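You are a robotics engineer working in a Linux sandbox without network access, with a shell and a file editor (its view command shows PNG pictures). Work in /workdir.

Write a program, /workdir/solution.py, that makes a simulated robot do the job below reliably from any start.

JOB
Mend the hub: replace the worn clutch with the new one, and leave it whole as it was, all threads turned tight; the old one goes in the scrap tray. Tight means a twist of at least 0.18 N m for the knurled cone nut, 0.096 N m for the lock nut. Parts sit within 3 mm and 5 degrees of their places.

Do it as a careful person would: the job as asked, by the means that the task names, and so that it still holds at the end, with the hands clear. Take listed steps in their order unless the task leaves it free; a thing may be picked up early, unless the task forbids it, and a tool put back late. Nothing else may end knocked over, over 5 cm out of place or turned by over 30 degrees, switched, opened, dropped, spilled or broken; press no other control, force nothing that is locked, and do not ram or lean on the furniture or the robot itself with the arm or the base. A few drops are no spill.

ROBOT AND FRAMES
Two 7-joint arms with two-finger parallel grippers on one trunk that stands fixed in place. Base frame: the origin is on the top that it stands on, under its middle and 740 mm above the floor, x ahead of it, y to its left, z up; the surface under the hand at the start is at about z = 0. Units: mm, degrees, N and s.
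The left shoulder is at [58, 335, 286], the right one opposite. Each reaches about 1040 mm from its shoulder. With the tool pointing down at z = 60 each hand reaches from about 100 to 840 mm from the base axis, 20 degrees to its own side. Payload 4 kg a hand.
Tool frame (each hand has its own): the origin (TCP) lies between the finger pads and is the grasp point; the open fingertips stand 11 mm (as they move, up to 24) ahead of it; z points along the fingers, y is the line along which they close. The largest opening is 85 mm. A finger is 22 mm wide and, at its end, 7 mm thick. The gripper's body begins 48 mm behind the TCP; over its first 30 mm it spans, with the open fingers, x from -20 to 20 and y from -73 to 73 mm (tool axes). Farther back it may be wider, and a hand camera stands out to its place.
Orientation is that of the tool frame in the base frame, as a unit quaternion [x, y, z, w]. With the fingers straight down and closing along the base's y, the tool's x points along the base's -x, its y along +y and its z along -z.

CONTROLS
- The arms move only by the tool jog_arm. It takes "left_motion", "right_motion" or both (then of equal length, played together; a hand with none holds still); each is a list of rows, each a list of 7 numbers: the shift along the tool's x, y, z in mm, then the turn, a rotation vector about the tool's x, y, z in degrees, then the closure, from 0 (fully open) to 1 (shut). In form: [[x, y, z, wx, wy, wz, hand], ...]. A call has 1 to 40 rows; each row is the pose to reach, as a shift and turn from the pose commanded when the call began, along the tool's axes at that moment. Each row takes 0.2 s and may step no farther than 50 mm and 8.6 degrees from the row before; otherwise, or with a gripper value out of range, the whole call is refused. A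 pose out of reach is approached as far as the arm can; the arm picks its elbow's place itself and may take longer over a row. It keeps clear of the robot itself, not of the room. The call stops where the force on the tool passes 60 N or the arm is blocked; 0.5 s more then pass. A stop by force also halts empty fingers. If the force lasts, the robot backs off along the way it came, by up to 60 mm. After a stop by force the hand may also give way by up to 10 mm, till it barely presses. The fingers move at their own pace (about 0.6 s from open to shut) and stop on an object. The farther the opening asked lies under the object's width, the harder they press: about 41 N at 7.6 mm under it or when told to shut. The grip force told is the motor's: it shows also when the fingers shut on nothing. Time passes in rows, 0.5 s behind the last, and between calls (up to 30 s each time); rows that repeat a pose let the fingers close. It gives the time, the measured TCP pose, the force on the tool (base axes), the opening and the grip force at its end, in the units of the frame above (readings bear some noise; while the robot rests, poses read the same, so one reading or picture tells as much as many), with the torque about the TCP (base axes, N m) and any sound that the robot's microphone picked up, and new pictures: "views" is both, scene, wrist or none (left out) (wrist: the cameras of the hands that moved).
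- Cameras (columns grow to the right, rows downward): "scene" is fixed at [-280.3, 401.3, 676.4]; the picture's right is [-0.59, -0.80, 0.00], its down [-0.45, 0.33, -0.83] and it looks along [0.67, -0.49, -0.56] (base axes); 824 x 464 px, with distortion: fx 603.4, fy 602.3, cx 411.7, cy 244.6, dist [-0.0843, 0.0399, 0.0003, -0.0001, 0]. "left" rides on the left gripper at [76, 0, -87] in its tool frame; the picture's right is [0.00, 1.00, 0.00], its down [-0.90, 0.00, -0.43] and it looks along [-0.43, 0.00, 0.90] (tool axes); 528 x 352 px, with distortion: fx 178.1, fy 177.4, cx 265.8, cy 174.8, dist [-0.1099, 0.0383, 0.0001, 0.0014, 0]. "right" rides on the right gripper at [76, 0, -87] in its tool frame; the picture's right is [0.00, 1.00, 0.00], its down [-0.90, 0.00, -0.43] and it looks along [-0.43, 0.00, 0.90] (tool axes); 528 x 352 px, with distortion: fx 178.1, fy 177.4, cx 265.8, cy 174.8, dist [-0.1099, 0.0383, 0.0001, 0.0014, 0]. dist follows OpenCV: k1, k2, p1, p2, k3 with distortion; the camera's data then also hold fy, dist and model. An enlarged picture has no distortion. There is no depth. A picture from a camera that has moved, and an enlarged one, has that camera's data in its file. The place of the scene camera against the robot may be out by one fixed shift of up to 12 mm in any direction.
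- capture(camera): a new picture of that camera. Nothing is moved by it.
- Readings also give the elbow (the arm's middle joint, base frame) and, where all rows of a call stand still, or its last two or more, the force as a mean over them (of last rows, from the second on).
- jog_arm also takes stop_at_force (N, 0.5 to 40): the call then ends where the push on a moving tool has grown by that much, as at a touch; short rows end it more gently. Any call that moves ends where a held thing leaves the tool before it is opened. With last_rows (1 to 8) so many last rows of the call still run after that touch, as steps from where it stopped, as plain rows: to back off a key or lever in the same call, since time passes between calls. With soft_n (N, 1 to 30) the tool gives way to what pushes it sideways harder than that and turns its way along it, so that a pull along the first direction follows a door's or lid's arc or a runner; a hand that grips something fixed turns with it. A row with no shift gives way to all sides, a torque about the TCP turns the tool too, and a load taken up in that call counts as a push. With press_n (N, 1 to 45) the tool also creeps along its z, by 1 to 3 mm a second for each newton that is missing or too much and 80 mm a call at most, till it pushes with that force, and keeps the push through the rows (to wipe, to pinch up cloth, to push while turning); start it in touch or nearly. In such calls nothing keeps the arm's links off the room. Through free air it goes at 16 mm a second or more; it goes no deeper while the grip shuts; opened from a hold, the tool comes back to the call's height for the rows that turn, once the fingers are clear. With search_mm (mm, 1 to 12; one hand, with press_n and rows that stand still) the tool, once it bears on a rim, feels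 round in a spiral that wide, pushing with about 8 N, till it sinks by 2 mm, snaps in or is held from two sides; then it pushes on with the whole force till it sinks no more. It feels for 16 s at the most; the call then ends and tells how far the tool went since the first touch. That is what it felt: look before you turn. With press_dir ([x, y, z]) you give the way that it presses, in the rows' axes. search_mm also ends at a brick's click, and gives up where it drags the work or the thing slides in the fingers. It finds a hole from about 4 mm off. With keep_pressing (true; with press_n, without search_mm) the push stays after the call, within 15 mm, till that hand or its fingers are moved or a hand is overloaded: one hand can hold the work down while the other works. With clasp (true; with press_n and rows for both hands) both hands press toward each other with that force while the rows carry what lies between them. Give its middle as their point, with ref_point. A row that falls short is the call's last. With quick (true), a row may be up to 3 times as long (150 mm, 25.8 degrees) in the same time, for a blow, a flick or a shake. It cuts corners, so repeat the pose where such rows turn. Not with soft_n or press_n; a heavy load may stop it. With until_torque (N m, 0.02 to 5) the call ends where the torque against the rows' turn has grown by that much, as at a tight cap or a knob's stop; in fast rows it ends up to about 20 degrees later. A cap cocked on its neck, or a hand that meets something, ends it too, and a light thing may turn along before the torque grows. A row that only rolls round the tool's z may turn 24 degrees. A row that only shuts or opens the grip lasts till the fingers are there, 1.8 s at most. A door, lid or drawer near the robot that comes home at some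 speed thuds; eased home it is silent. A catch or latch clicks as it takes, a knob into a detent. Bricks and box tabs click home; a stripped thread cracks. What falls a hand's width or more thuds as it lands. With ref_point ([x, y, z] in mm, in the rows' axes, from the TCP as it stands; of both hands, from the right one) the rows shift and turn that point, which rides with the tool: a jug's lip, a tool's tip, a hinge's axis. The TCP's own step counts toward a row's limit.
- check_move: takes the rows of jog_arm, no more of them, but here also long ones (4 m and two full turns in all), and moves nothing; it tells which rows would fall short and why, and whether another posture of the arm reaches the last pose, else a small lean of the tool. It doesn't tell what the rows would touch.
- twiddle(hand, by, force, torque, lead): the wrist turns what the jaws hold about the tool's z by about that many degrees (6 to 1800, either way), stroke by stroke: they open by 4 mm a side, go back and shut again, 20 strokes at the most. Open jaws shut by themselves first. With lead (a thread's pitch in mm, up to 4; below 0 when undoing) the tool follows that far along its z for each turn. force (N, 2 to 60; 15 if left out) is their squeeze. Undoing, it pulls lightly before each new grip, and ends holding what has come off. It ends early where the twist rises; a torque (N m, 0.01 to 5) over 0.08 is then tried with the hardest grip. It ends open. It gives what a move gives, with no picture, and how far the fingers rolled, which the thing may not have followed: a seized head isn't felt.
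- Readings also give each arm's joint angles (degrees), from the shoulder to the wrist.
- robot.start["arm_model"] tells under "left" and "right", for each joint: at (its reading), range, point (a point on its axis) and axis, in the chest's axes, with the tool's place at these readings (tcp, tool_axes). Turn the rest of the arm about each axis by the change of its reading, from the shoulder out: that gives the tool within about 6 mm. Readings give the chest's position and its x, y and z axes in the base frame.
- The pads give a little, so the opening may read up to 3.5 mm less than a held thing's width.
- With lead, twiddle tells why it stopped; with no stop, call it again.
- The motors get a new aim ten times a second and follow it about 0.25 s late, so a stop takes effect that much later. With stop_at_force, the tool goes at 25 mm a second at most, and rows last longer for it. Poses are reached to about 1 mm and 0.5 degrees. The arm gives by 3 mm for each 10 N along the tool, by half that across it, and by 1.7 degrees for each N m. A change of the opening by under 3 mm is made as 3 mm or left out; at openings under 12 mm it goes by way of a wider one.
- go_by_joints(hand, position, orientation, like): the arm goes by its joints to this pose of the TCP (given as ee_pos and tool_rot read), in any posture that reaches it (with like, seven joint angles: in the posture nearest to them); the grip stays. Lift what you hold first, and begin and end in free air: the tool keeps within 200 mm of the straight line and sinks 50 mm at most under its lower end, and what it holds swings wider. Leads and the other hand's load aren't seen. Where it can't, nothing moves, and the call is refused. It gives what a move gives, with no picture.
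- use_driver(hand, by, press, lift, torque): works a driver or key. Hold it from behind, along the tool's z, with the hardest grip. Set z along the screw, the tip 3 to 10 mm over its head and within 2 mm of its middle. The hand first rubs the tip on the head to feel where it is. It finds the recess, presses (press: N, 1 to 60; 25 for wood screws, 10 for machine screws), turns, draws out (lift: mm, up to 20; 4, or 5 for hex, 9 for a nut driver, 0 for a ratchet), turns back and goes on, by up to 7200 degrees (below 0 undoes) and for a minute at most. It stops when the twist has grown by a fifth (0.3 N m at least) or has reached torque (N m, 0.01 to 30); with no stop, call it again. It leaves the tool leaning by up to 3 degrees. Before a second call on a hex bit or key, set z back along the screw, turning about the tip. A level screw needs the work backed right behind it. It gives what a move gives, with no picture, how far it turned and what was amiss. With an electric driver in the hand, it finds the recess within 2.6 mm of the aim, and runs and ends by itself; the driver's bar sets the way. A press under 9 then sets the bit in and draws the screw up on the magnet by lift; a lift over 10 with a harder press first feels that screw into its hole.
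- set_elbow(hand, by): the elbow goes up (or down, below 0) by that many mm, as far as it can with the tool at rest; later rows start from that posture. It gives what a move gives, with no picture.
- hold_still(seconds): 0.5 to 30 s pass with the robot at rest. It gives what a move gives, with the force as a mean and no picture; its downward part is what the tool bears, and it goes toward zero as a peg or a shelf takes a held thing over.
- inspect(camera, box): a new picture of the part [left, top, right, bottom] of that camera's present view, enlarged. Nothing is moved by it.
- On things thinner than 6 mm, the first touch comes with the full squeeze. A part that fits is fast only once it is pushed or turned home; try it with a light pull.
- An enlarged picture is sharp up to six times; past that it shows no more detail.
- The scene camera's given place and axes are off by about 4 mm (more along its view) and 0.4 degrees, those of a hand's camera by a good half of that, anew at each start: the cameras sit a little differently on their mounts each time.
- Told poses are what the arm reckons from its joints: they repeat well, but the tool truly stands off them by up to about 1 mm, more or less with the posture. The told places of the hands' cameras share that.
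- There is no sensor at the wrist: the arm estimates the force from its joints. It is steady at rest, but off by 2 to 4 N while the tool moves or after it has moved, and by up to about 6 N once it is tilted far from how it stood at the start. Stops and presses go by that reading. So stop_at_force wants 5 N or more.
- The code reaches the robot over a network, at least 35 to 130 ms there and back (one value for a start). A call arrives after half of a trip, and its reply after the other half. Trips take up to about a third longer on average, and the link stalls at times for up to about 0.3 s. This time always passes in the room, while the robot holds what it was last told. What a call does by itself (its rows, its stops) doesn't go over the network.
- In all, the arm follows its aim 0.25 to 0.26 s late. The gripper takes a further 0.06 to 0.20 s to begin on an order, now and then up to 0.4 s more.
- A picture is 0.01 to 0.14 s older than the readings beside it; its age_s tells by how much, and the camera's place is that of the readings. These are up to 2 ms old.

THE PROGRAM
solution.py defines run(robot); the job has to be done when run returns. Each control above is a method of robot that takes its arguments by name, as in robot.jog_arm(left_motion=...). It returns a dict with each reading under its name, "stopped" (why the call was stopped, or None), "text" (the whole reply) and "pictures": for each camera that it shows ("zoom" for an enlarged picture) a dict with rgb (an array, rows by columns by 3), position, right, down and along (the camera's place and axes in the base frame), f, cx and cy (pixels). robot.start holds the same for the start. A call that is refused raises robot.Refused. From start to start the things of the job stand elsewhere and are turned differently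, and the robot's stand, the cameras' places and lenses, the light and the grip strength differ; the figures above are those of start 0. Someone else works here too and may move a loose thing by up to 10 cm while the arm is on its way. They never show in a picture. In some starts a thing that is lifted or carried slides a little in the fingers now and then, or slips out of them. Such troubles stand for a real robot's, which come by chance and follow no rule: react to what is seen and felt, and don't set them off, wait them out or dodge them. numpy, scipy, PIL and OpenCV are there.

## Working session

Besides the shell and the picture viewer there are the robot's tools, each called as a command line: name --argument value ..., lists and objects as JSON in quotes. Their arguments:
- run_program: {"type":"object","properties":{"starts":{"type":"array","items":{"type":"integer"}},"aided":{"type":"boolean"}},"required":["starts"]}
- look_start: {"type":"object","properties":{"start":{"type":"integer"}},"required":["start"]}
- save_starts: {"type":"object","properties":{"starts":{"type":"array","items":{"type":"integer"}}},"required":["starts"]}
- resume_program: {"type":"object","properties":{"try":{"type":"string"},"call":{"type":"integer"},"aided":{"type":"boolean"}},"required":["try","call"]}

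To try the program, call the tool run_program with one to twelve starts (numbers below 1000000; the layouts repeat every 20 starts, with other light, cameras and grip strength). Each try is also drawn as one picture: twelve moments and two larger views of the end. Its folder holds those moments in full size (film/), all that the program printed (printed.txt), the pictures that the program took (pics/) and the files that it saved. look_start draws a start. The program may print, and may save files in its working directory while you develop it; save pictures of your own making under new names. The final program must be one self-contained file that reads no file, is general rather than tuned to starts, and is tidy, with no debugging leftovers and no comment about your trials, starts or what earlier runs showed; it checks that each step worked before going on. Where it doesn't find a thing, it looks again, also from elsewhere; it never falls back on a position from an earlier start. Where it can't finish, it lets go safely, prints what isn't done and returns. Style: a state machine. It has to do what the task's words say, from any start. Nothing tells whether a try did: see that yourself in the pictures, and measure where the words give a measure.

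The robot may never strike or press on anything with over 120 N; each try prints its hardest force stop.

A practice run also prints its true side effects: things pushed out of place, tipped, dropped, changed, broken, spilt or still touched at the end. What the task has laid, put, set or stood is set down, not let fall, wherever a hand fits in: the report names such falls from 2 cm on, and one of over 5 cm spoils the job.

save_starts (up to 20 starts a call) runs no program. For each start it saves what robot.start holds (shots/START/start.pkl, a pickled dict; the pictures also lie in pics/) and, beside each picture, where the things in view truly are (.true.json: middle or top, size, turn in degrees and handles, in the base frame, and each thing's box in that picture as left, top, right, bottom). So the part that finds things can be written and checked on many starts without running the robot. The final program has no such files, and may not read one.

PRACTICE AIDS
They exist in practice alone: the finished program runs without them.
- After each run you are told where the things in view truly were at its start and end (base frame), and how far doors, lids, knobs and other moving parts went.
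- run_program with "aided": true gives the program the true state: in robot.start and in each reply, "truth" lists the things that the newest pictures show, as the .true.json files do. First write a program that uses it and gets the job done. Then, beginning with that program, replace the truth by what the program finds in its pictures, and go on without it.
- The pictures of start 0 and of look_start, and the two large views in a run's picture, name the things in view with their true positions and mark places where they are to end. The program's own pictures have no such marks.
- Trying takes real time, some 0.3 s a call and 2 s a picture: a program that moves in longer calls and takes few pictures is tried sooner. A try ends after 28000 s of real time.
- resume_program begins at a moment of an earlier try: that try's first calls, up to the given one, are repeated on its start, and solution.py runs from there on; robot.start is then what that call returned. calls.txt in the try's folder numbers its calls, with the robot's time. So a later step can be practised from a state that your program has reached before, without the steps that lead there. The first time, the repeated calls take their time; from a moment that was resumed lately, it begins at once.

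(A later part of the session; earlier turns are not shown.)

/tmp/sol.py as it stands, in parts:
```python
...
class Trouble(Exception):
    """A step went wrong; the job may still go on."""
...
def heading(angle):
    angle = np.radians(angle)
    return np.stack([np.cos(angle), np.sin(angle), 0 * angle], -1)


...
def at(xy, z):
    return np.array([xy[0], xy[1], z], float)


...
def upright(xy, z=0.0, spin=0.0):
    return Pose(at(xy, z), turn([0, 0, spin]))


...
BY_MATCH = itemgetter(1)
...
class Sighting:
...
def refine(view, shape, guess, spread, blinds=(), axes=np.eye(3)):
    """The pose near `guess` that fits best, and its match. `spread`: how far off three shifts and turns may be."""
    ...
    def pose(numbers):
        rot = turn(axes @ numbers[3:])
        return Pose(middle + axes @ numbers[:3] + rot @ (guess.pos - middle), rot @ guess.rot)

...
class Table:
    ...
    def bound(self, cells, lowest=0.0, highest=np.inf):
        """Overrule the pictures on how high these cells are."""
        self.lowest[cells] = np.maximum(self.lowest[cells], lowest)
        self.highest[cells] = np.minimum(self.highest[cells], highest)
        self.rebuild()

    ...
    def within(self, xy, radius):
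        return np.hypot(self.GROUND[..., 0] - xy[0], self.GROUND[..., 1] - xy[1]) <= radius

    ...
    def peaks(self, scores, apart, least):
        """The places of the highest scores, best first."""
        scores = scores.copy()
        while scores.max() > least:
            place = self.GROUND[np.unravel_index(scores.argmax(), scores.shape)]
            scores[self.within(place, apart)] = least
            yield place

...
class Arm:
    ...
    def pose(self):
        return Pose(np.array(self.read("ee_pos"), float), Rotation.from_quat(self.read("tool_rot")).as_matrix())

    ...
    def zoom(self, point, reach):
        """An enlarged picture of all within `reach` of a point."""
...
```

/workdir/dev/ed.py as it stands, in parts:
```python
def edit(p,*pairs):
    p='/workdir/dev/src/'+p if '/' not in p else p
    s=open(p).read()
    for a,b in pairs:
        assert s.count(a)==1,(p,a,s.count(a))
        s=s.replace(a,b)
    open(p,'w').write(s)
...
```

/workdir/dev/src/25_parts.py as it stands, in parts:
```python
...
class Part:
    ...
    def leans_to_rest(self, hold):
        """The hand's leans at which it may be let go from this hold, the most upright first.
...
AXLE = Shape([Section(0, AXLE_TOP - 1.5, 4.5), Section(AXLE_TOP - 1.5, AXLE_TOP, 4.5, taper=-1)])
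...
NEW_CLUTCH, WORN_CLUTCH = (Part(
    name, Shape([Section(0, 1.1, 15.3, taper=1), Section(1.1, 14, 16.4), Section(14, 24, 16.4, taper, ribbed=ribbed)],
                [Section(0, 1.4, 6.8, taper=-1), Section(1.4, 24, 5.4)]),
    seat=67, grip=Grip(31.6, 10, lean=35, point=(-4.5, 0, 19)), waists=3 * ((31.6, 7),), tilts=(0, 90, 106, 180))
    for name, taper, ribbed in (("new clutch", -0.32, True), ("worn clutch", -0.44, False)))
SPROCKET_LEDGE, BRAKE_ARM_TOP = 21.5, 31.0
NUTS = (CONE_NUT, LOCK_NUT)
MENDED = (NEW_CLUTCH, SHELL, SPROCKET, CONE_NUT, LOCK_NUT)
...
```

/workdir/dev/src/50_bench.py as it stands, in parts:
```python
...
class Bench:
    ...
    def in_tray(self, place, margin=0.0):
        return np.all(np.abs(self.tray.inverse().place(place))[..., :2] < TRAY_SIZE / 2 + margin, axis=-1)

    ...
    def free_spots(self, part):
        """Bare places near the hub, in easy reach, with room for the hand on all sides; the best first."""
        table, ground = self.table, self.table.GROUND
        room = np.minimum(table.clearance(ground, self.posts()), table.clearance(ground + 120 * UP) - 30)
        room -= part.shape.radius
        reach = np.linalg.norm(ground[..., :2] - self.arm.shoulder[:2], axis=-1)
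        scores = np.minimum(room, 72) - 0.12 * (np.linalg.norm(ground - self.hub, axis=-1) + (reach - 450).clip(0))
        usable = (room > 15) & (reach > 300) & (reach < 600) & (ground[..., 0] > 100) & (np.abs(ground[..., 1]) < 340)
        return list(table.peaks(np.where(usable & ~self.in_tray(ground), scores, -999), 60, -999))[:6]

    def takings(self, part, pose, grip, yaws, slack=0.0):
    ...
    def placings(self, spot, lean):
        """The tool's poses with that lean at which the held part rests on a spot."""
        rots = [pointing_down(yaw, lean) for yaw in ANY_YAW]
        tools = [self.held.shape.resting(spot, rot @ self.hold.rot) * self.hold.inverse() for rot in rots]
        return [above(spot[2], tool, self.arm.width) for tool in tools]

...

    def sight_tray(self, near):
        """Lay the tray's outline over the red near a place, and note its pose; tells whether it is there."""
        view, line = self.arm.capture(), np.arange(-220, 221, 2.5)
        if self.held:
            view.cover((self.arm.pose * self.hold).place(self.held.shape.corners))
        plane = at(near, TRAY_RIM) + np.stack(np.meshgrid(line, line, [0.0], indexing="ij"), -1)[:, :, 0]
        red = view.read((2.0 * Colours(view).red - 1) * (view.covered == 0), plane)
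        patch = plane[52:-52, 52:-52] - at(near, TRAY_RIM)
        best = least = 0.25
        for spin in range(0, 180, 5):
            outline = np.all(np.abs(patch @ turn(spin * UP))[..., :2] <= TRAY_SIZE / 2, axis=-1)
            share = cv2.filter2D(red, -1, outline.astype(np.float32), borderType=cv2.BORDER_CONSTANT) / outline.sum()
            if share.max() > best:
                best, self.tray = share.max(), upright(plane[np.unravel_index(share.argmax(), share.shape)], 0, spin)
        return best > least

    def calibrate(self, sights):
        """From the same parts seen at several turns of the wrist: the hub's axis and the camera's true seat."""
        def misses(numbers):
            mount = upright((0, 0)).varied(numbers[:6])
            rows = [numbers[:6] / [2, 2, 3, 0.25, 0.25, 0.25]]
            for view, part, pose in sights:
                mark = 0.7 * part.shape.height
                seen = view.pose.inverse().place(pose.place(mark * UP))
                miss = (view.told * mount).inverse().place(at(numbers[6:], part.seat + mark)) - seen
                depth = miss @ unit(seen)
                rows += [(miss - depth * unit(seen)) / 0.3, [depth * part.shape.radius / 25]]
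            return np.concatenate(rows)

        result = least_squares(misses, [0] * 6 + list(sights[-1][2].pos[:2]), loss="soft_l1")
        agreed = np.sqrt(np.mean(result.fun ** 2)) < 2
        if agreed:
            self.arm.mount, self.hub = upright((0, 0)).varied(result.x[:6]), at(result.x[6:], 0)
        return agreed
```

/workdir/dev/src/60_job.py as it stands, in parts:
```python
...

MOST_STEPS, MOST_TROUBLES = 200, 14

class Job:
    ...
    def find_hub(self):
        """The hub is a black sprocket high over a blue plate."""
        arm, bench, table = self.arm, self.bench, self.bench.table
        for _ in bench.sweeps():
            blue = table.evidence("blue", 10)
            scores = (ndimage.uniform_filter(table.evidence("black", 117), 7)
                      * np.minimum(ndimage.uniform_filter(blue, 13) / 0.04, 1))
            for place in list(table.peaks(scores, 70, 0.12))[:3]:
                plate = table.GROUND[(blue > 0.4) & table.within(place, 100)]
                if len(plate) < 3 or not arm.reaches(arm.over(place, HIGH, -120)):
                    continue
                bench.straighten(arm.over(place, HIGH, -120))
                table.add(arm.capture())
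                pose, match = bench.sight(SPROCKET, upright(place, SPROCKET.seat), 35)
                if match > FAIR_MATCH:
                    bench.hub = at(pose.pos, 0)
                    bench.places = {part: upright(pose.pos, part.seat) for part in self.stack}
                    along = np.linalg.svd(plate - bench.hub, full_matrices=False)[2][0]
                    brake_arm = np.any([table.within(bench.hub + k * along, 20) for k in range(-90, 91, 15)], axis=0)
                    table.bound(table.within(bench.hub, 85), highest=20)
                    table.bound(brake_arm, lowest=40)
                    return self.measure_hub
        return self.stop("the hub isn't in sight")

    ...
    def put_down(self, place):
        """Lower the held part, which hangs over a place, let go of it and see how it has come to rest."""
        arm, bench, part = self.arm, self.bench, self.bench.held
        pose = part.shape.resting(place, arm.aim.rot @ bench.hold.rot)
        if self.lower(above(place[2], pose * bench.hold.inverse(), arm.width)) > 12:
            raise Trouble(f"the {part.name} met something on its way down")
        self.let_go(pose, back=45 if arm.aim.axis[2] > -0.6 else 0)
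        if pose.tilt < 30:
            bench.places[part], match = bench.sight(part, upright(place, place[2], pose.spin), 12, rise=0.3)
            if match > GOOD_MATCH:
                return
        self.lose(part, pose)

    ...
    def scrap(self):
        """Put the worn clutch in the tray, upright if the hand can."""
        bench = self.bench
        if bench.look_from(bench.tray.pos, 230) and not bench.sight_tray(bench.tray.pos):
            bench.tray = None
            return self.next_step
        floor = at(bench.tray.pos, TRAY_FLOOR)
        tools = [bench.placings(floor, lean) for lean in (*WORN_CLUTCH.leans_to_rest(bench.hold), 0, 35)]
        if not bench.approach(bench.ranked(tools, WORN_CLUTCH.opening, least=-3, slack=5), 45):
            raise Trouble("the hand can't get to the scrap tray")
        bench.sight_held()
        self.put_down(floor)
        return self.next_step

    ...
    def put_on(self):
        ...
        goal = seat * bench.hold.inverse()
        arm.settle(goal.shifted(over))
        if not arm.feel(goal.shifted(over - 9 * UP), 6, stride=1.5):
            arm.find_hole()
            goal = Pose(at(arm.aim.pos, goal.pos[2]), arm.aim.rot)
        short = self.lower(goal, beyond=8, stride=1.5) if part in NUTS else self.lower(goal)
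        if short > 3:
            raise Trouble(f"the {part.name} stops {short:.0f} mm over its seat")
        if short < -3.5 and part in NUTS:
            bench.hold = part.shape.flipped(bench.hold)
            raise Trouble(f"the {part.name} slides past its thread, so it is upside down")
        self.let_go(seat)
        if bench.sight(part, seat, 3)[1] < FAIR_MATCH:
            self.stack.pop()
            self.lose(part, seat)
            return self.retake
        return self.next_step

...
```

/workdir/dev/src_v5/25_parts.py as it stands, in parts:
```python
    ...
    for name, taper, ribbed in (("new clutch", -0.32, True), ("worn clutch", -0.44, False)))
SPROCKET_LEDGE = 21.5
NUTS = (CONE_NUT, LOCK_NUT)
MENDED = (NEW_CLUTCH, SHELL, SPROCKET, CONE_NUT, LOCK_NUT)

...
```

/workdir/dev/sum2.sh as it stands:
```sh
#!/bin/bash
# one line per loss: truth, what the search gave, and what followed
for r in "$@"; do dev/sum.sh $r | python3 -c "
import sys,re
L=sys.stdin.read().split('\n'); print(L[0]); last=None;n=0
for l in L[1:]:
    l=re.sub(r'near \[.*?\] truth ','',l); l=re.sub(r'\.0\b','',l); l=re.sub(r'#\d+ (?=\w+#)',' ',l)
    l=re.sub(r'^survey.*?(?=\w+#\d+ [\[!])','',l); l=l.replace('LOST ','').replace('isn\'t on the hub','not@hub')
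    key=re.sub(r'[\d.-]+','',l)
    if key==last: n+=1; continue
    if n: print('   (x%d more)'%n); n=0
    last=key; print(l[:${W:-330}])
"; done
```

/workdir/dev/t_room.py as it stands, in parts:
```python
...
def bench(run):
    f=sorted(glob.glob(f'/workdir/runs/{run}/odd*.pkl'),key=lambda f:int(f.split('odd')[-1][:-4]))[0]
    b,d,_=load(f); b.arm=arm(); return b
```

```bash
cd /workdir && cat > /tmp/p6d.py <<'EOF'
import sys; sys.path.insert(0,'/workdir/dev')
from ed import *
edit('25_parts.py', ("SPROCKET_LEDGE, BRAKE_ARM_TOP = 21.5, 31.0\n", "SPROCKET_LEDGE = 21.5\nBRAKE_ARM_TOP, BRAKE_ARM_SKEW = 31.0, 11.0\n"))
edit('50_bench.py',
("""        return list(table.peaks(np.where(usable & ~self.in_tray(ground), scores, -999), 60, -999))[:6]
""", """        for miss in self.misses:
            usable &= ~table.within(miss, 50)
        return list(table.peaks(np.where(usable & ~self.in_tray(ground), scores, -999), 60, -999))[:6]
"""),
("""    def sight_tray(self, near):""", """    def height_on_axle(self, part, spin, heights):
        \"\"\"How high a part on the axle stands, near one of these heights; the camera sees it from aside.\"\"\"
        view, axle = self.arm.zoom(at(self.hub, max(heights)), 40), [(AXLE, upright(self.hub))]
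        guesses = [upright(self.hub, height, spin) for height in heights]
        fits = [refine(view, part.shape, guess, [0.3, 0.3, 1.5, 0.01, 0.01, 4], axle) for guess in guesses]
        return max(fits, key=BY_MATCH)[0].pos[2]

    def sight_tray(self, near):"""),
("""    def calibrate(self, sights):""", """    def note_hub(self, place, plate):
        \"\"\"Put the hub in the map. Its brake arm shines like the wood, but lies nearly along the plate.\"\"\"
        table, self.hub = self.table, at(place, 0)
        way = min(range(0, 180, 2), key=lambda way: np.percentile(np.abs((plate - self.hub) @ heading(way + 90)), 90))
        brake_arm = [table.within(self.hub + k * heading(way + BRAKE_ARM_SKEW), 18 + abs(k) / 9) for k in range(-90, 91, 15)]
        table.bound(table.within(self.hub, 85), highest=20)
        table.bound(np.any(brake_arm, axis=0), lowest=BRAKE_ARM_TOP + 5)

    def calibrate(self, sights):"""))
edit('60_job.py',
("""                    bench.hub = at(pose.pos, 0)
""", """                    bench.note_hub(pose.pos, plate)
"""),
("""                    along = np.linalg.svd(plate - bench.hub, full_matrices=False)[2][0]
                    brake_arm = np.any([table.within(bench.hub + k * along, 20) for k in range(-90, 91, 15)], axis=0)
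                    table.bound(table.within(bench.hub, 85), highest=20)
                    table.bound(brake_arm, lowest=40)
""", ""),
("plate = table.GROUND[(blue > 0.4) & table.within(place, 100)]", "plate = table.GROUND[(blue > 0.25) & table.within(place, 95)]"),
("""            raise Trouble(f"the {part.name} met something on its way down")""", """            bench.misses.append(place)
            raise Trouble(f"the {part.name} met something on its way down")"""),
("""        if short < -3.5 and part in NUTS:
""", """        if part in NUTS and bench.height_on_axle(part, seat.spin, (part.seat, seat.pos[2])) < part.seat + 3 and short < -2:
"""),
("""        \"\"\"Put the worn clutch in the tray, upright if the hand can.\"\"\"""", """        \"\"\"Put the worn clutch in the tray. It rights itself, so the hand needn't lean as far as it holds it.\"\"\""""),
("""        tools = [bench.placings(floor, lean) for lean in (*WORN_CLUTCH.leans_to_rest(bench.hold), 0, 35)]
""", """        tools = [bench.placings(floor, share * WORN_CLUTCH.leans_to_rest(bench.hold)[0]) for share in (0.35, 0, 1)]
"""),
("MOST_STEPS, MOST_TROUBLES = 200, 14", "MOST_STEPS, MOST_TROUBLES = 250, 20"))
EOF
python3 /tmp/p6d.py && dev/build.sh dev "_CFG.update(drop=0.4, per_part=1)"
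```

```text
1859 solution.py
```

run_program --starts '[73,74,75,76,78,79,87,88]' --aided true

```text
start 73: the program ran to its end; ended at 1768 s after 1028 calls; force stops 0; side effects: hub clutch worn was dropped, not set down; hub driver was dropped, not set down; hub shell was dropped, not set down; picture: runs/025_start73/film.png
truly, at the start (base frame, mm): clutch middle [160.0, 36.0, 12.0], turned -157.0 degrees; hub shell middle [450.0, 90.0, 74.0], turned 180.0 degrees; sprocket driver middle [450.0, 90.0, 112.0], turned 180.0 degrees; knurled cone nut middle [450.0, 90.0, 134.0], turned 180.0 degrees; lock nut middle [450.0, 90.0, 145.0], turned 180.0 degrees; scrap tray top [295.0, 216.0, 4.0], turned -15.0 degrees; hub leaflet middle [543.0, -152.0, 133.0], turned -171.0 degrees; scrap tray middle [295.0, 216.0, 14.0], turned -15.0 degrees
truly, at the end (base frame, mm): clutch middle [450.0, 90.0, 79.0], turned 31.0 degrees; hub shell middle [450.0, 89.0, 74.0], turned -75.0 degrees; sprocket driver middle [450.0, 90.0, 112.0], turned 0.0 degrees; knurled cone nut middle [450.0, 90.0, 134.0], turned 27.0 degrees; lock nut middle [450.0, 90.0, 145.0], turned 110.0 degrees; worn clutch middle [302.0, 215.0, 20.0], turned 62.0 degrees; scrap tray top [290.0, 223.0, 4.0], turned -16.0 degrees; scrap tray middle [290.0, 223.0, 14.0], turned -16.0 degrees
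The hub is mended and the worn clutch is in the scrap tray.

start 74: the program ran to its end; ended at 856 s after 326 calls; force stops 0; side effects: hub driver on the floor; picture: runs/025_start74/film.png
truly, at the start (base frame, mm): clutch middle [203.0, -168.0, 12.0], turned 0.0 degrees; hub shell middle [210.0, 50.0, 74.0], turned -90.0 degrees; sprocket driver middle [210.0, 50.0, 112.0], turned -90.0 degrees; knurled cone nut middle [210.0, 50.0, 134.0], turned -90.0 degrees; lock nut middle [210.0, 50.0, 145.0], turned -90.0 degrees; scrap tray top [450.0, -242.0, 4.0], turned -80.0 degrees; hub leaflet middle [430.0, 201.0, 133.0], turned -91.0 degrees; scrap tray middle [450.0, -242.0, 14.0], turned -80.0 degrees
truly, at the end (base frame, mm): clutch middle [203.0, -168.0, 12.0], turned 0.0 degrees; hub shell middle [210.0, 50.0, 74.0], turned -90.0 degrees; sprocket driver middle [-1423.0, -188.0, -721.0], turned 147.0 degrees; knurled cone nut middle [311.0, -140.0, 6.0], turned 118.0 degrees; lock nut middle [266.0, -56.0, 5.0], turned 141.0 degrees; scrap tray top [450.0, -242.0, 4.0], turned -80.0 degrees; hub leaflet middle [430.0, 201.0, 133.0], turned -91.0 degrees
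Can't go on: the sprocket isn't in sight.
Not done: the worn clutch isn't in the scrap tray; the new clutch isn't on the hub; the sprocket isn't on the hub; the cone nut isn't on the hub; the lock nut isn't on the hub

start 75: the program ran to its end; ended at 1755 s after 945 calls; force stops 0; side effects: none; picture: runs/025_start75/film.png
truly, at the start (base frame, mm): clutch middle [235.0, -133.0, 12.0], turned 54.0 degrees; hub shell middle [210.0, 0.0, 74.0], turned -90.0 degrees; sprocket driver middle [210.0, 0.0, 112.0], turned -90.0 degrees; knurled cone nut middle [210.0, 0.0, 134.0], turned -90.0 degrees; lock nut middle [210.0, 0.0, 145.0], turned -90.0 degrees; scrap tray top [387.0, -244.0, 4.0], turned -63.0 degrees; scrap tray middle [387.0, -244.0, 14.0], turned -63.0 degrees; hub leaflet middle [415.0, 75.0, 133.0], turned -99.0 degrees
truly, at the end (base frame, mm): clutch middle [211.0, 0.0, 79.0], turned 18.0 degrees; hub shell middle [211.0, 0.0, 74.0], turned -86.0 degrees; sprocket driver middle [211.0, 0.0, 112.0], turned 90.0 degrees; knurled cone nut middle [210.0, 0.0, 134.0], turned -83.0 degrees; lock nut middle [210.0, 0.0, 145.0], turned -50.0 degrees; worn clutch middle [384.0, -239.0, 16.0], turned 121.0 degrees; scrap tray top [386.0, -244.0, 4.0], turned -63.0 degrees; scrap tray middle [386.0, -244.0, 14.0], turned -63.0 degrees; hub leaflet middle [415.0, 74.0, 133.0], turned -99.0 degrees
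The hub is mended and the worn clutch is in the scrap tray.

start 76: the program ran to its end; ended at 1314 s after 751 calls; force stops 0; side effects: none; picture: runs/025_start76/film.png
truly, at the start (base frame, mm): clutch middle [367.0, -132.0, 12.0], turned -48.0 degrees; hub shell middle [210.0, 100.0, 74.0], turned -90.0 degrees; sprocket driver middle [210.0, 100.0, 112.0], turned -90.0 degrees; knurled cone nut middle [210.0, 100.0, 134.0], turned -90.0 degrees; lock nut middle [210.0, 100.0, 145.0], turned -90.0 degrees; scrap tray top [368.0, -232.0, 4.0], turned -90.0 degrees; hub leaflet middle [530.0, 73.0, 133.0], turned -85.0 degrees; scrap tray middle [368.0, -232.0, 14.0], turned -90.0 degrees
truly, at the end (base frame, mm): clutch middle [211.0, 99.0, 79.0], turned 171.0 degrees; hub shell middle [211.0, 100.0, 74.0], turned -106.0 degrees; sprocket driver middle [211.0, 100.0, 112.0], turned 37.0 degrees; knurled cone nut middle [210.0, 100.0, 134.0], turned 101.0 degrees; lock nut middle [210.0, 100.0, 145.0], turned 140.0 degrees; worn clutch middle [366.0, -230.0, 16.0], turned -101.0 degrees; scrap tray top [368.0, -232.0, 4.0], turned -90.0 degrees; scrap tray middle [368.0, -232.0, 14.0], turned -90.0 degrees; pump valve middle [300.0, -575.0, 36.0], turned -90.0 degrees; shampoo button middle [236.0, -560.0, 18.0], turned -90.0 degrees
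The hub is mended and the worn clutch is in the scrap tray.

start 78: the program ran to its end; ended at 1296 s after 693 calls; force stops 0; side effects: hub shell was dropped, not set down; hub clutch worn was dropped, not set down; hub driver was dropped, not set down; picture: runs/025_start78/film.png
truly, at the start (base frame, mm): clutch middle [119.0, 84.0, 12.0], turned -4.0 degrees; hub shell middle [210.0, 100.0, 74.0], turned -90.0 degrees; sprocket driver middle [210.0, 100.0, 112.0], turned -90.0 degrees; knurled cone nut middle [210.0, 100.0, 134.0], turned -90.0 degrees; lock nut middle [210.0, 100.0, 145.0], turned -90.0 degrees; scrap tray top [320.0, -299.0, 4.0], turned -76.0 degrees; hub leaflet middle [423.0, 297.0, 133.0], turned -89.0 degrees; scrap tray middle [320.0, -299.0, 14.0], turned -76.0 degrees
truly, at the end (base frame, mm): clutch middle [211.0, 99.0, 79.0], turned 16.0 degrees; hub shell middle [210.0, 100.0, 74.0], turned -107.0 degrees; sprocket driver middle [210.0, 100.0, 112.0], turned 90.0 degrees; knurled cone nut middle [210.0, 100.0, 134.0], turned 112.0 degrees; lock nut middle [210.0, 100.0, 145.0], turned 150.0 degrees; worn clutch middle [335.0, -311.0, 16.0], turned 124.0 degrees; scrap tray top [332.0, -309.0, 4.0], turned -71.0 degrees; scrap tray middle [332.0, -309.0, 14.0], turned -71.0 degrees; pump valve middle [300.0, -575.0, 36.0], turned -90.0 degrees; shampoo button middle [236.0, -560.0, 18.0], turned -90.0 degrees; pump valve middle [300.0, -630.0, 36.0], turned -90.0 degrees; pump holder middle [300.0, -630.0, 22.0], turned 0.0 degrees; dispenser leaflet middle [514.0, -615.0, 133.0], turned -88.0 degrees; body wash button middle [236.0, -640.0, 18.0], turned -90.0 degrees; locking bar middle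 [186.0, -640.0, 9.0], turned -90.0 degrees
The hub is mended and the worn clutch is in the scrap tray.

start 79: the program ran to its end; ended at 709 s after 501 calls; force stops 0; side effects: none; picture: runs/025_start79/film.png
truly, at the start (base frame, mm): clutch middle [275.0, 36.0, 12.0], turned -159.0 degrees; hub shell middle [160.0, 150.0, 74.0], turned -90.0 degrees; sprocket driver middle [160.0, 150.0, 112.0], turned -90.0 degrees; knurled cone nut middle [160.0, 150.0, 134.0], turned -90.0 degrees; lock nut middle [160.0, 150.0, 145.0], turned -90.0 degrees; scrap tray top [242.0, -174.0, 4.0], turned -80.0 degrees; hub leaflet middle [426.0, 311.0, 133.0], turned -74.0 degrees; scrap tray middle [242.0, -174.0, 14.0], turned -80.0 degrees; game leaflet middle [726.0, 50.0, 133.0], turned 90.0 degrees
truly, at the end (base frame, mm): brake sleeve middle [160.0, 150.0, 56.0], turned -91.0 degrees; clutch middle [275.0, 33.0, 12.0], turned -161.0 degrees; hub shell middle [271.0, 131.0, 37.0], turned -119.0 degrees; sprocket driver middle [402.0, -59.0, 16.0], turned -130.0 degrees; knurled cone nut middle [407.0, 68.0, 12.0], turned 4.0 degrees; lock nut middle [210.0, -39.0, 5.0], turned 140.0 degrees; worn clutch middle [412.0, -189.0, 16.0], turned 150.0 degrees; scrap tray top [242.0, -174.0, 4.0], turned -80.0 degrees; scrap tray middle [242.0, -174.0, 14.0], turned -80.0 degrees
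Not done: the worn clutch isn't in the scrap tray; the new clutch isn't on the hub; the shell isn't on the hub; the sprocket isn't on the hub; the cone nut isn't on the hub; the lock nut isn't on the hub

start 87: the program ran to its end; ended at 1573 s after 1042 calls; force stops 0; side effects: none; picture: runs/025_start87/film.png
truly, at the start (base frame, mm): clutch middle [425.0, 210.0, 12.0], turned -174.0 degrees; hub shell middle [450.0, 90.0, 74.0], turned -180.0 degrees; sprocket driver middle [450.0, 90.0, 112.0], turned -180.0 degrees; knurled cone nut middle [450.0, 90.0, 134.0], turned -180.0 degrees; lock nut middle [450.0, 90.0, 145.0], turned -180.0 degrees; scrap tray top [100.0, -127.0, 4.0], turned 172.0 degrees; hub leaflet middle [533.0, -178.0, 133.0], turned 173.0 degrees; scrap tray middle [100.0, -127.0, 14.0], turned 172.0 degrees
truly, at the end (base frame, mm): clutch middle [449.0, 89.0, 79.0], turned 157.0 degrees; hub shell middle [450.0, 90.0, 74.0], turned -166.0 degrees; sprocket driver middle [451.0, 90.0, 112.0], turned -179.0 degrees; knurled cone nut middle [450.0, 90.0, 134.0], turned 60.0 degrees; lock nut middle [450.0, 90.0, 145.0], turned 70.0 degrees; worn clutch middle [99.0, -125.0, 16.0], turned -49.0 degrees; scrap tray top [100.0, -127.0, 4.0], turned 172.0 degrees; scrap tray middle [100.0, -127.0, 14.0], turned 172.0 degrees
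The hub is mended and the worn clutch is in the scrap tray.

start 88: the program ran to its end; ended at 2926 s after 1522 calls; force stops 0; side effects: none; picture: runs/025_start88/film.png
truly, at the start (base frame, mm): clutch middle [256.0, -4.0, 12.0], turned 178.0 degrees; hub shell middle [160.0, 150.0, 74.0], turned -90.0 degrees; sprocket driver middle [160.0, 150.0, 112.0], turned -90.0 degrees; knurled cone nut middle [160.0, 150.0, 134.0], turned -90.0 degrees; lock nut middle [160.0, 150.0, 145.0], turned -90.0 degrees; scrap tray top [396.0, -165.0, 4.0], turned -129.0 degrees; hub leaflet middle [431.0, 242.0, 133.0], turned -93.0 degrees; game leaflet middle [726.0, 50.0, 133.0], turned 90.0 degrees; scrap tray middle [396.0, -165.0, 14.0], turned -129.0 degrees
truly, at the end (base frame, mm): brake sleeve middle [160.0, 150.0, 56.0], turned -90.0 degrees; clutch middle [160.0, 151.0, 79.0], turned 83.0 degrees; hub shell middle [251.0, 120.0, 37.0], turned 15.0 degrees; sprocket driver middle [96.0, -78.0, 16.0], turned -108.0 degrees; knurled cone nut middle [498.0, -144.0, 12.0], turned 78.0 degrees; lock nut middle [181.0, -49.0, 5.0], turned 140.0 degrees; scrap tray top [434.0, -196.0, 4.0], turned -155.0 degrees; hub leaflet middle [433.0, 243.0, 133.0], turned -93.0 degrees
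Not done: the shell isn't on the hub; the sprocket isn't on the hub; the cone nut isn't on the hub; the lock nut isn't on the hub
```

```bash
cd /workdir && W=300 dev/sum2.sh runs/025_start7[3-6]
```

```text
== runs/025_start73
set_dow#176 [inj cone nut 2] search_#181 
   cone nut ([408, 147, 6], 0, 45) <#189 0.03 90> <#217 0.64 0> take_of set_dow take_of set_dow#246 [inj shell 1] take_of#251 !the shell not@hub! search_#261 
   shell ([500, 331, 31], 90, 113) <#269 0.10 90> <#297 0.18 90> <#301 0.49 90> take_of scrap#311 [inj worn clutch 3] search_#319 
   worn clutch ([339, 123, 12], 180, -3) <#329 0.05 106> <#354 0.60 180> pick_up scrap search_#380 
   worn clutch ([302, 215, 20], 90, 62) <#390 0.61 90> pick_up put_on#402 [inj new clutch 6] take_of#408 !the new clutch not@hub! search_#418 
   new clutch ([263, -38, 16], 90, 169) <#447 0.52 90> pick_up set_dow search_#470 
   new clutch ([233, 67, 16], 90, 130) <#478 0.51 90> pick_up set_dow pick_up put_on pick_up set_dow search_#550 
   shell ([184, 56, 31], 90, 40) <#560 0.30 90> <#564 0.57 90> pick_up set_dow pick_up put_on pick_up put_on#631 [inj sprocket 7] take_of#637 !the sprocket not@hub! search_#648 
   sprocket ([636, -6, 16], 180, -128) <#676 0.67 180> pick_up set_dow search_#698 
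   (x1 more)
   sprocket ([366, -10, 16], 0, 10) <#740 0.68 0> pick_up put_on pick_up set_dow pick_up put_on screw_o pick_up#848 !the fingers missed the lock nut! search_#865 
   lock nut ([316, -71, 5], 0, 70) <#873 0.01 0> <#900 0.82 0> pick_up put_on#913 [inj lock nut 6] take_of#919 !the lock nut not@hub! search_#931 
   lock nut ([333, 4, 5], 0, 115) <#959 0.83 0> pick_up put_on screw_o check#1012

== runs/025_start74
set_dow#79 [inj lock nut 3] search_#85 
   lock nut ([266, -56, 5], 0, 141) <#93 0.12 124> <#122 0.84 0> unscrew take_of set_dow take_of set_dow#174 [inj sprocket 2] search_#179 
   sprocket ([-1423, -188, -721], 36, 147) <#188 0.04 123> <#234 0.07 62> <#241 0.04 116> <#246 0.04 0> <#252 0.12 60> <#294 0.13 60>   #303 REFUSED go_by_joints it found no way there; nothing moved <#301 0.09 64> <#308 0.05 59> <#315 0.04 59> <#322 0.06 60> give_up#322

== runs/025_start75
set_dow#92 [inj lock nut 3] search_#97 
   lock nut ([157, 109, 5], 0, 145) <#105 0.05 90> <#133 0.88 0> unscrew take_of set_dow take_of set_dow take_of set_dow#206 [inj shell 0] take_of#211 !the shell not@hub! search_#221 
   shell ([54, 220, 31], 90, -127) <#229 0.20 90> <#257 0.14 180> <#261 0.62 90> take_of scrap pick_up put_on#305 [inj new clutch 3] take_of#311 !the new clutch not@hub! search_#324 
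   new clutch ([190, -386, 16], 90, 105) <#334 0.14 90> <#364 0.25 24> <#371 0.43 90> <#379 0.46 90> pick_up set_dow search_#403 
   new clutch ([551, -200, 16], 90, 150) <#411 0.54 90> pick_up search_#417 
   new clutch ([507, -281, 16], 106, 151) <#426 0.03 106> <#453 0.22 24> <#457 0.14 90> <#461 0.14 139> <#467 0.57 106> pick_up set_dow search_#488 
   new clutch ([552, -204, 16], 90, 160) <#498 0.50 90> pick_up set_dow pick_up put_on pick_up set_dow pick_up put_on pick_up put_on#620 [inj sprocket 1] search_#626 
   sprocket ([563, -303, 19], 35, 156) <#635 0.14 60> <#661 0.14 156> <#665 0.09 180> <#672 0.57 36> pick_up put_on pick_up search_#710 
   cone nut ([257, 309, 6], 0, -69) <#718 0.04 90> <#746 0.63 0> pick_up put_on screw_o pick_up search_#810 
   lock nut ([129, 250, 5], 0, -97) <#818 0.04 90> <#846 0.88 0> pick_up set_dow pick_up put_on screw_o check#930

== runs/025_start76
set_dow#98 [inj lock nut 1] take_of#103 !the lock nut not@hub! search_#113 
   lock nut ([382, 15, 5], 180, -25) <#121 0.06 90> <#149 0.82 0> unscrew take_of set_dow take_of set_dow#200 [inj sprocket 2] take_of#205 !the sprocket not@hub! search_#214 
   sprocket ([401, 55, 16], 0, 43) <#222 0.19 60> <#248 0.76 0> take_of set_dow take_of scrap pick_up put_on#310 [inj new clutch 9] search_#319 
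   new clutch ([360, -99, 16], 90, -165) <#329 0.03 106> <#356 0.46 90> pick_up set_dow pick_up put_on pick_up put_on#425 [inj shell 3] take_of put_on pick_up set_dow pick_up put_on pick_up put_on screw_o pick_up put_on#593 !the lock nut slides past its thread, so it is upside down! set_dow search_#
   lock nut ([331, -20, 5], 180, -100) <#625 0.87 0> pick_up set_dow search_#649 
   lock nut ([326, -18, 10], 90, 180) <#658 0.84 90> pick_up set_dow pick_up put_on screw_o check#737
```

```bash
cd /workdir && W=420 dev/sum2.sh runs/025_start7[89] runs/025_start8*
```

```text
== runs/025_start78
set_dow#92 [inj lock nut 2] search_#97 
   lock nut ([289, 22, 5], 0, 137) <#105 0.80 0> unscrew take_of set_dow take_of set_dow#155 [inj sprocket 5] search_#160 
   sprocket ([345, -8, 19], 35, -65) <#168 0.09 36> <#195 0.61 36> take_of set_dow#206 [inj shell 10] search_#211 
   shell ([278, 74, 31], 90, 131) <#219 0.05 90> <#243 0.59 90> take_of scrap#253 [inj worn clutch 1] search_#262 
   worn clutch ([170, -301, 12], 0, 160) <#270 0.13 90> <#296 0.88 0> pick_up scrap pick_up put_on pick_up set_dow search_#379 
   shell ([417, -128, 31], 90, 150) <#389 0.60 90> pick_up set_dow search_#408 
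   (x2 more)
   shell ([428, -109, 37], 0, -107) <#481 0.70 0> pick_up put_on pick_up set_dow pick_up put_on pick_up put_on screw_o pick_up put_on screw_o check#679

== runs/025_start79
set_dow#126 [inj cone nut 4] search_#131 
   cone nut ([407, 68, 12], 90, 4) <#139 0.15 116> <#167 0.51 90> take_of set_dow take_of set_dow#197 [inj shell 0] take_of set_dow take_of scrap#232 [inj worn clutch 2] search_#240 
   worn clutch ([356, 144, 16], 90, 104) <#250 0.10 106> <#279 0.57 90> pick_up scrap#294 !the hand can't get to the scrap tray! ... give_up set_dow#492

== runs/025_start87
set_dow#122 [inj cone nut 2] search_#127 
   cone nut ([360, 91, 6], 0, 4) <#135 0.05 90> <#163 0.52 0> take_of set_dow take_of set_dow take_of scrap pick_up put_on pick_up#256 !the fingers missed the shell! search_#272 
   shell ([329, 270, 37], 0, -158) <#280 0.13 39> <#307 0.75 0> pick_up put_on pick_up put_on pick_up#360 !the fingers met something! ... pick_up#577 !the hand met something! pick_up#587 !the fingers met something! ... pick_up put_on#749 !the right arm stopped short: no room! set_dow search_#764 
   cone nut ([238, 127, 6], 0, 17) <#772 0.59 0> pick_up put_on#785 [SLIP p=[363.3 103.3 194.2]] take_of#791 !the cone nut not@hub! search_#801 
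   cone nut ([340, 93, 6], 180, 45) <#809 0.69 0> pick_up put_on#822 !the cone nut slides past its thread, so it is upside down! set_dow search_#845 
   cone nut None <#853 0.78 0> pick_up set_dow search_#875 
   cone nut ([251, 113, 12], 90, 131) <#885 0.65 90> pick_up set_dow pick_up put_on screw_o pick_up put_on screw_o check#1027

== runs/025_start88
set_dow#119 [inj cone nut 0] take_of#124 !the cone nut not@hub! search_#134 
   cone nut ([482, -149, 12], 90, 149) <#142 0.43 90> <#149 0.26 90> <#176 0.51 90> take_of set_dow#185 [inj sprocket 0] take_of#190 !the sprocket not@hub! search_#199 
   sprocket ([96, -78, 16], 180, -108) <#207 0.15 62> <#233 0.68 180> take_of set_dow#244 [inj shell 3] search_#249 
   shell ([378, -99, 37], 180, -76) <#257 0.18 180> <#283 0.52 180> take_of scrap pick_up put_on#322 [inj new clutch 6] take_of#328 !the new clutch not@hub! search_#340 
   new clutch ([286, 114, 12], 0, 0) <#368 0.57 0> pick_up put_on pick_up set_dow#409 !the shell met something on its way down! ... set_dow#507 !the right arm stopped short: stopped in row 4 (right hand): the arm was blocked; the commanded pose is now the measured one! set_dow#515 !the shell met something on its way down! ... set_dow set_dow search_#652 
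   shell ([251, 119, 37], 180, 95) <#662 0.64 180> pick_up set_dow search_#684 
   (x1 more)
   shell None <#721 0.66 180> pick_up set_dow search_#742 
   shell ([250, 120, 37], 180, 95) <#750 0.66 180> pick_up set_dow search_#771 
   (x1 more)
   shell ([250, 120, 37], 180, 95) <#808 0.65 180> pick_up search_#813 
   shell ([289, 31, 37], 180, 95) <#821 0.12 90> <#848 0.66 180> pick_up set_dow search_#871 
   shell None <#879 0.67 180> pick_up set_dow search_#900 
   shell ([251, 119, 37], 180, 24) <#908 0.67 180> pick_up set_dow search_#929 
   (x2 more)
   shell None <#995 0.67 180> pick_up set_dow search_#1016 
   (x2 more)
   shell ([250, 119, 37], 180, 22) <#1082 0.68 180> pick_up set_dow search_#1103 
   (x4 more)
   shell None <#1227 0.67 180> pick_up set_dow search_#1248 
   shell ([249, 119, 37], 180, 16) <#1256 0.68 180> pick_up set_dow search_#1277 
   (x2 more)
   shell None <#1343 0.67 180> pick_up set_dow search_#1364 
   (x1 more)
   shell ([249, 119, 37], 180, 14) <#1401 0.70 180> pick_up set_dow search_#1422 
   (x2 more)
   shell None <#1488 0.69 180> pick_up set_dow search_#1511 
   shell ([251, 120, 37], 180, 15) <#1519 0.66 180> give_up#1519
```

```bash
cd /workdir && sed -n '/STATE pick_up #360/,/#395 /p' runs/025_start87/log.txt | cut -c1-240 | head -44; grep -E "TROUBLE" runs/025_start87/log.txt | cut -c1-70 | uniq -c
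```

```text
STATE pick_up #360 t=650 stack=3 held=None
  #361 jog1 t=652 p=[450.2  89.1 183.7] yaw=50 ln=-0.1 F=[-1 -2  0] w=42.8 g=0 q3567=[-4, 3, 70, 1] ez=601 
  #363 jog1 t=652 p=[449.9  88.8 204. ] yaw=50 ln=0.0 F=[-1 -1  0] w=42.8 g=0 q3567=[-4, 3, 73, 1] ez=606 
  #364 jog14 t=656 p=[355.5  96.5 203.6] yaw=130 ln=-31.9 F=[ 0 -1  1] w=42.8 g=0 q3567=[-13, 35, 88, 48] ez=585 
  #365 jog3 t=657 p=[355.1  95.8  81.8] yaw=130 ln=-31.9 F=[-1  1  1] w=42.8 g=0 q3567=[-11, 37, 75, 39] ez=536 
   APPROACH n=3 got=0
   #367 SEE cone nut table m=0.45 [360.3  88.6   6. ] tilt=0 az=0 err=[ 0.3 -2.4  0. ] ttilt=0 tyaw=4.0 
   #367 SEE cone nut table m=0.48 [360.4  88.7   6. ] tilt=0 az=0 err=[ 0.4 -2.3  0. ] ttilt=0 tyaw=4.0 
  #368 jog7 t=660 p=[355.2  95.7  52.3] yaw=130 ln=-31.8 F=[-1 -1  4] w=42.8 g=0 q3567=[-11, 38, 72, 38] ez=520 
  #369 jog1 t=661 p=[355.2  95.7  52.4] yaw=130 ln=-31.8 F=[ 0 -1  4] w=42.8 g=0 q3567=[-11, 38, 72, 38] ez=520 
  #371 jog6 t=663 p=[355.1  95.8  47.1] yaw=130 ln=-32.2 F=[-1 -2  3] w=43.2 g=1 q3567=[-11, 38, 72, 38] ez=515 stopped in row 5 : TOUCH 
TROUBLE pick_up the fingers met something
  TRUTH lock nut [270.  12.   5.] 0; cone nut [360.  91.   6.] 0; sprocket [450.  90. 112.] 0; shell [450.  90.  74.] 0; new clutch [449.  89.  79.] 0; worn clutch [  99. -125.   16.] 0
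STATE recover #373 t=663 stack=3 held=None
  #375 jog9 t=667 p=[355.6  95.6 210. ] yaw=130 ln=-32.0 F=[-1 -1 -1] w=42.8 g=0 q3567=[-13, 35, 89, 48] ez=586 
STATE pick_up #375 t=667 stack=3 held=None
  #377 jog3 t=669 p=[357.9  96.5 209.7] yaw=110 ln=-31.9 F=[-1  0  0] w=42.8 g=0 q3567=[-9, 27, 101, 38] ez=550 
  #378 jog3 t=670 p=[358.1  96.8  81.6] yaw=110 ln=-32.1 F=[-3 -2  1] w=42.8 g=0 q3567=[-9, 28, 86, 32] ez=502 
   APPROACH n=1 got=0
   #380 SEE cone nut table m=0.52 [359.9  88.6   6. ] tilt=0 az=0 err=[-0.1 -2.4  0. ] ttilt=0 tyaw=4.0 
   #380 SEE cone nut table m=0.52 [359.9  88.6   6. ] tilt=0 az=0 err=[-0.1 -2.4  0. ] ttilt=0 tyaw=4.0 
  #381 jog6 t=673 p=[357.3  96.2  52.1] yaw=110 ln=-32.0 F=[0 0 1] w=42.8 g=0 q3567=[-9, 28, 83, 30] ez=488 
  #382 jog1 t=674 p=[357.2  96.2  52.1] yaw=110 ln=-32.0 F=[0 0 1] w=42.8 g=0 q3567=[-9, 28, 83, 30] ez=488 
  #384 jog6 t=676 p=[359.   99.6  44.3] yaw=110 ln=-32.1 F=[-2  0  1] w=42.8 g=0 q3567=[-8, 28, 82, 29] ez=482 stopped in row 6 : TOUCH 
TROUBLE pick_up the fingers met something
  TRUTH lock nut [270.  12.   5.] 0; cone nut [360.  91.   6.] 0; sprocket [450.  90. 112.] 0; shell [450.  90.  74.] 0; new clutch [449.  89.  79.] 0; worn clutch [  99. -125.   16.] 0
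STATE recover #386 t=676 stack=3 held=None
  #388 jog9 t=680 p=[356.8  98.6 209.9] yaw=110 ln=-31.9 F=[-1 -1  0] w=42.8 g=0 q3567=[-9, 28, 100, 37] ez=552 
STATE pick_up #388 t=680 stack=3 held=None
  #390 jog14 t=684 p=[354.4  97.6 209.5] yaw=35 ln=7.4 F=[-1 -1  0] w=42.8 g=0 q3567=[-1, 4, 57, -24] ez=656 
  #391 jog14 t=687 p=[351.1  97.4 209.1] yaw=-40 ln=45.7 F=[-2  0  0] w=42.8 g=0 q3567=[33, 19, 79, -115] ez=559 
  #392 jog3 t=688 p=[353.5  98.2  80.4] yaw=-40 ln=45.8 F=[-2  0  2] w=42.8 g=0 q3567=[31, 16, 67, -122] ez=492 
   APPROACH n=5 got=0
   #394 SEE cone nut table m=0.64 [360.1  88.6   6.1] tilt=0 az=0 err=[ 0.1 -2.4  0.1] ttilt=0 tyaw=4.0 
   #394 SEE cone nut table m=0.62 [360.1  88.6   6.1] tilt=0 az=0 err=[ 0.1 -2.4  0.1] ttilt=0 tyaw=4.0 
  #395 jog6 t=691 p=[353.7  97.9  50. ] yaw=-40 ln=45.7 F=[0 0 3] w=42.8 g=0 q3567=[31, 16, 64, -123] ez=473 
      1 TROUBLE set_down the part has left the fingers
      1 TROUBLE pick_up the fingers missed the shell
     13 TROUBLE pick_up the fingers met something
      1 TROUBLE pick_up the hand met something
      8 TROUBLE pick_up the fingers met something
      1 TROUBLE put_on the right arm stopped short: no room
      1 TROUBLE put_on the part has left the fingers
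      1 TROUBLE take_off the cone nut isn't on the hub
      1 TROUBLE put_on the cone nut slides past its thread, so it is upside do
```

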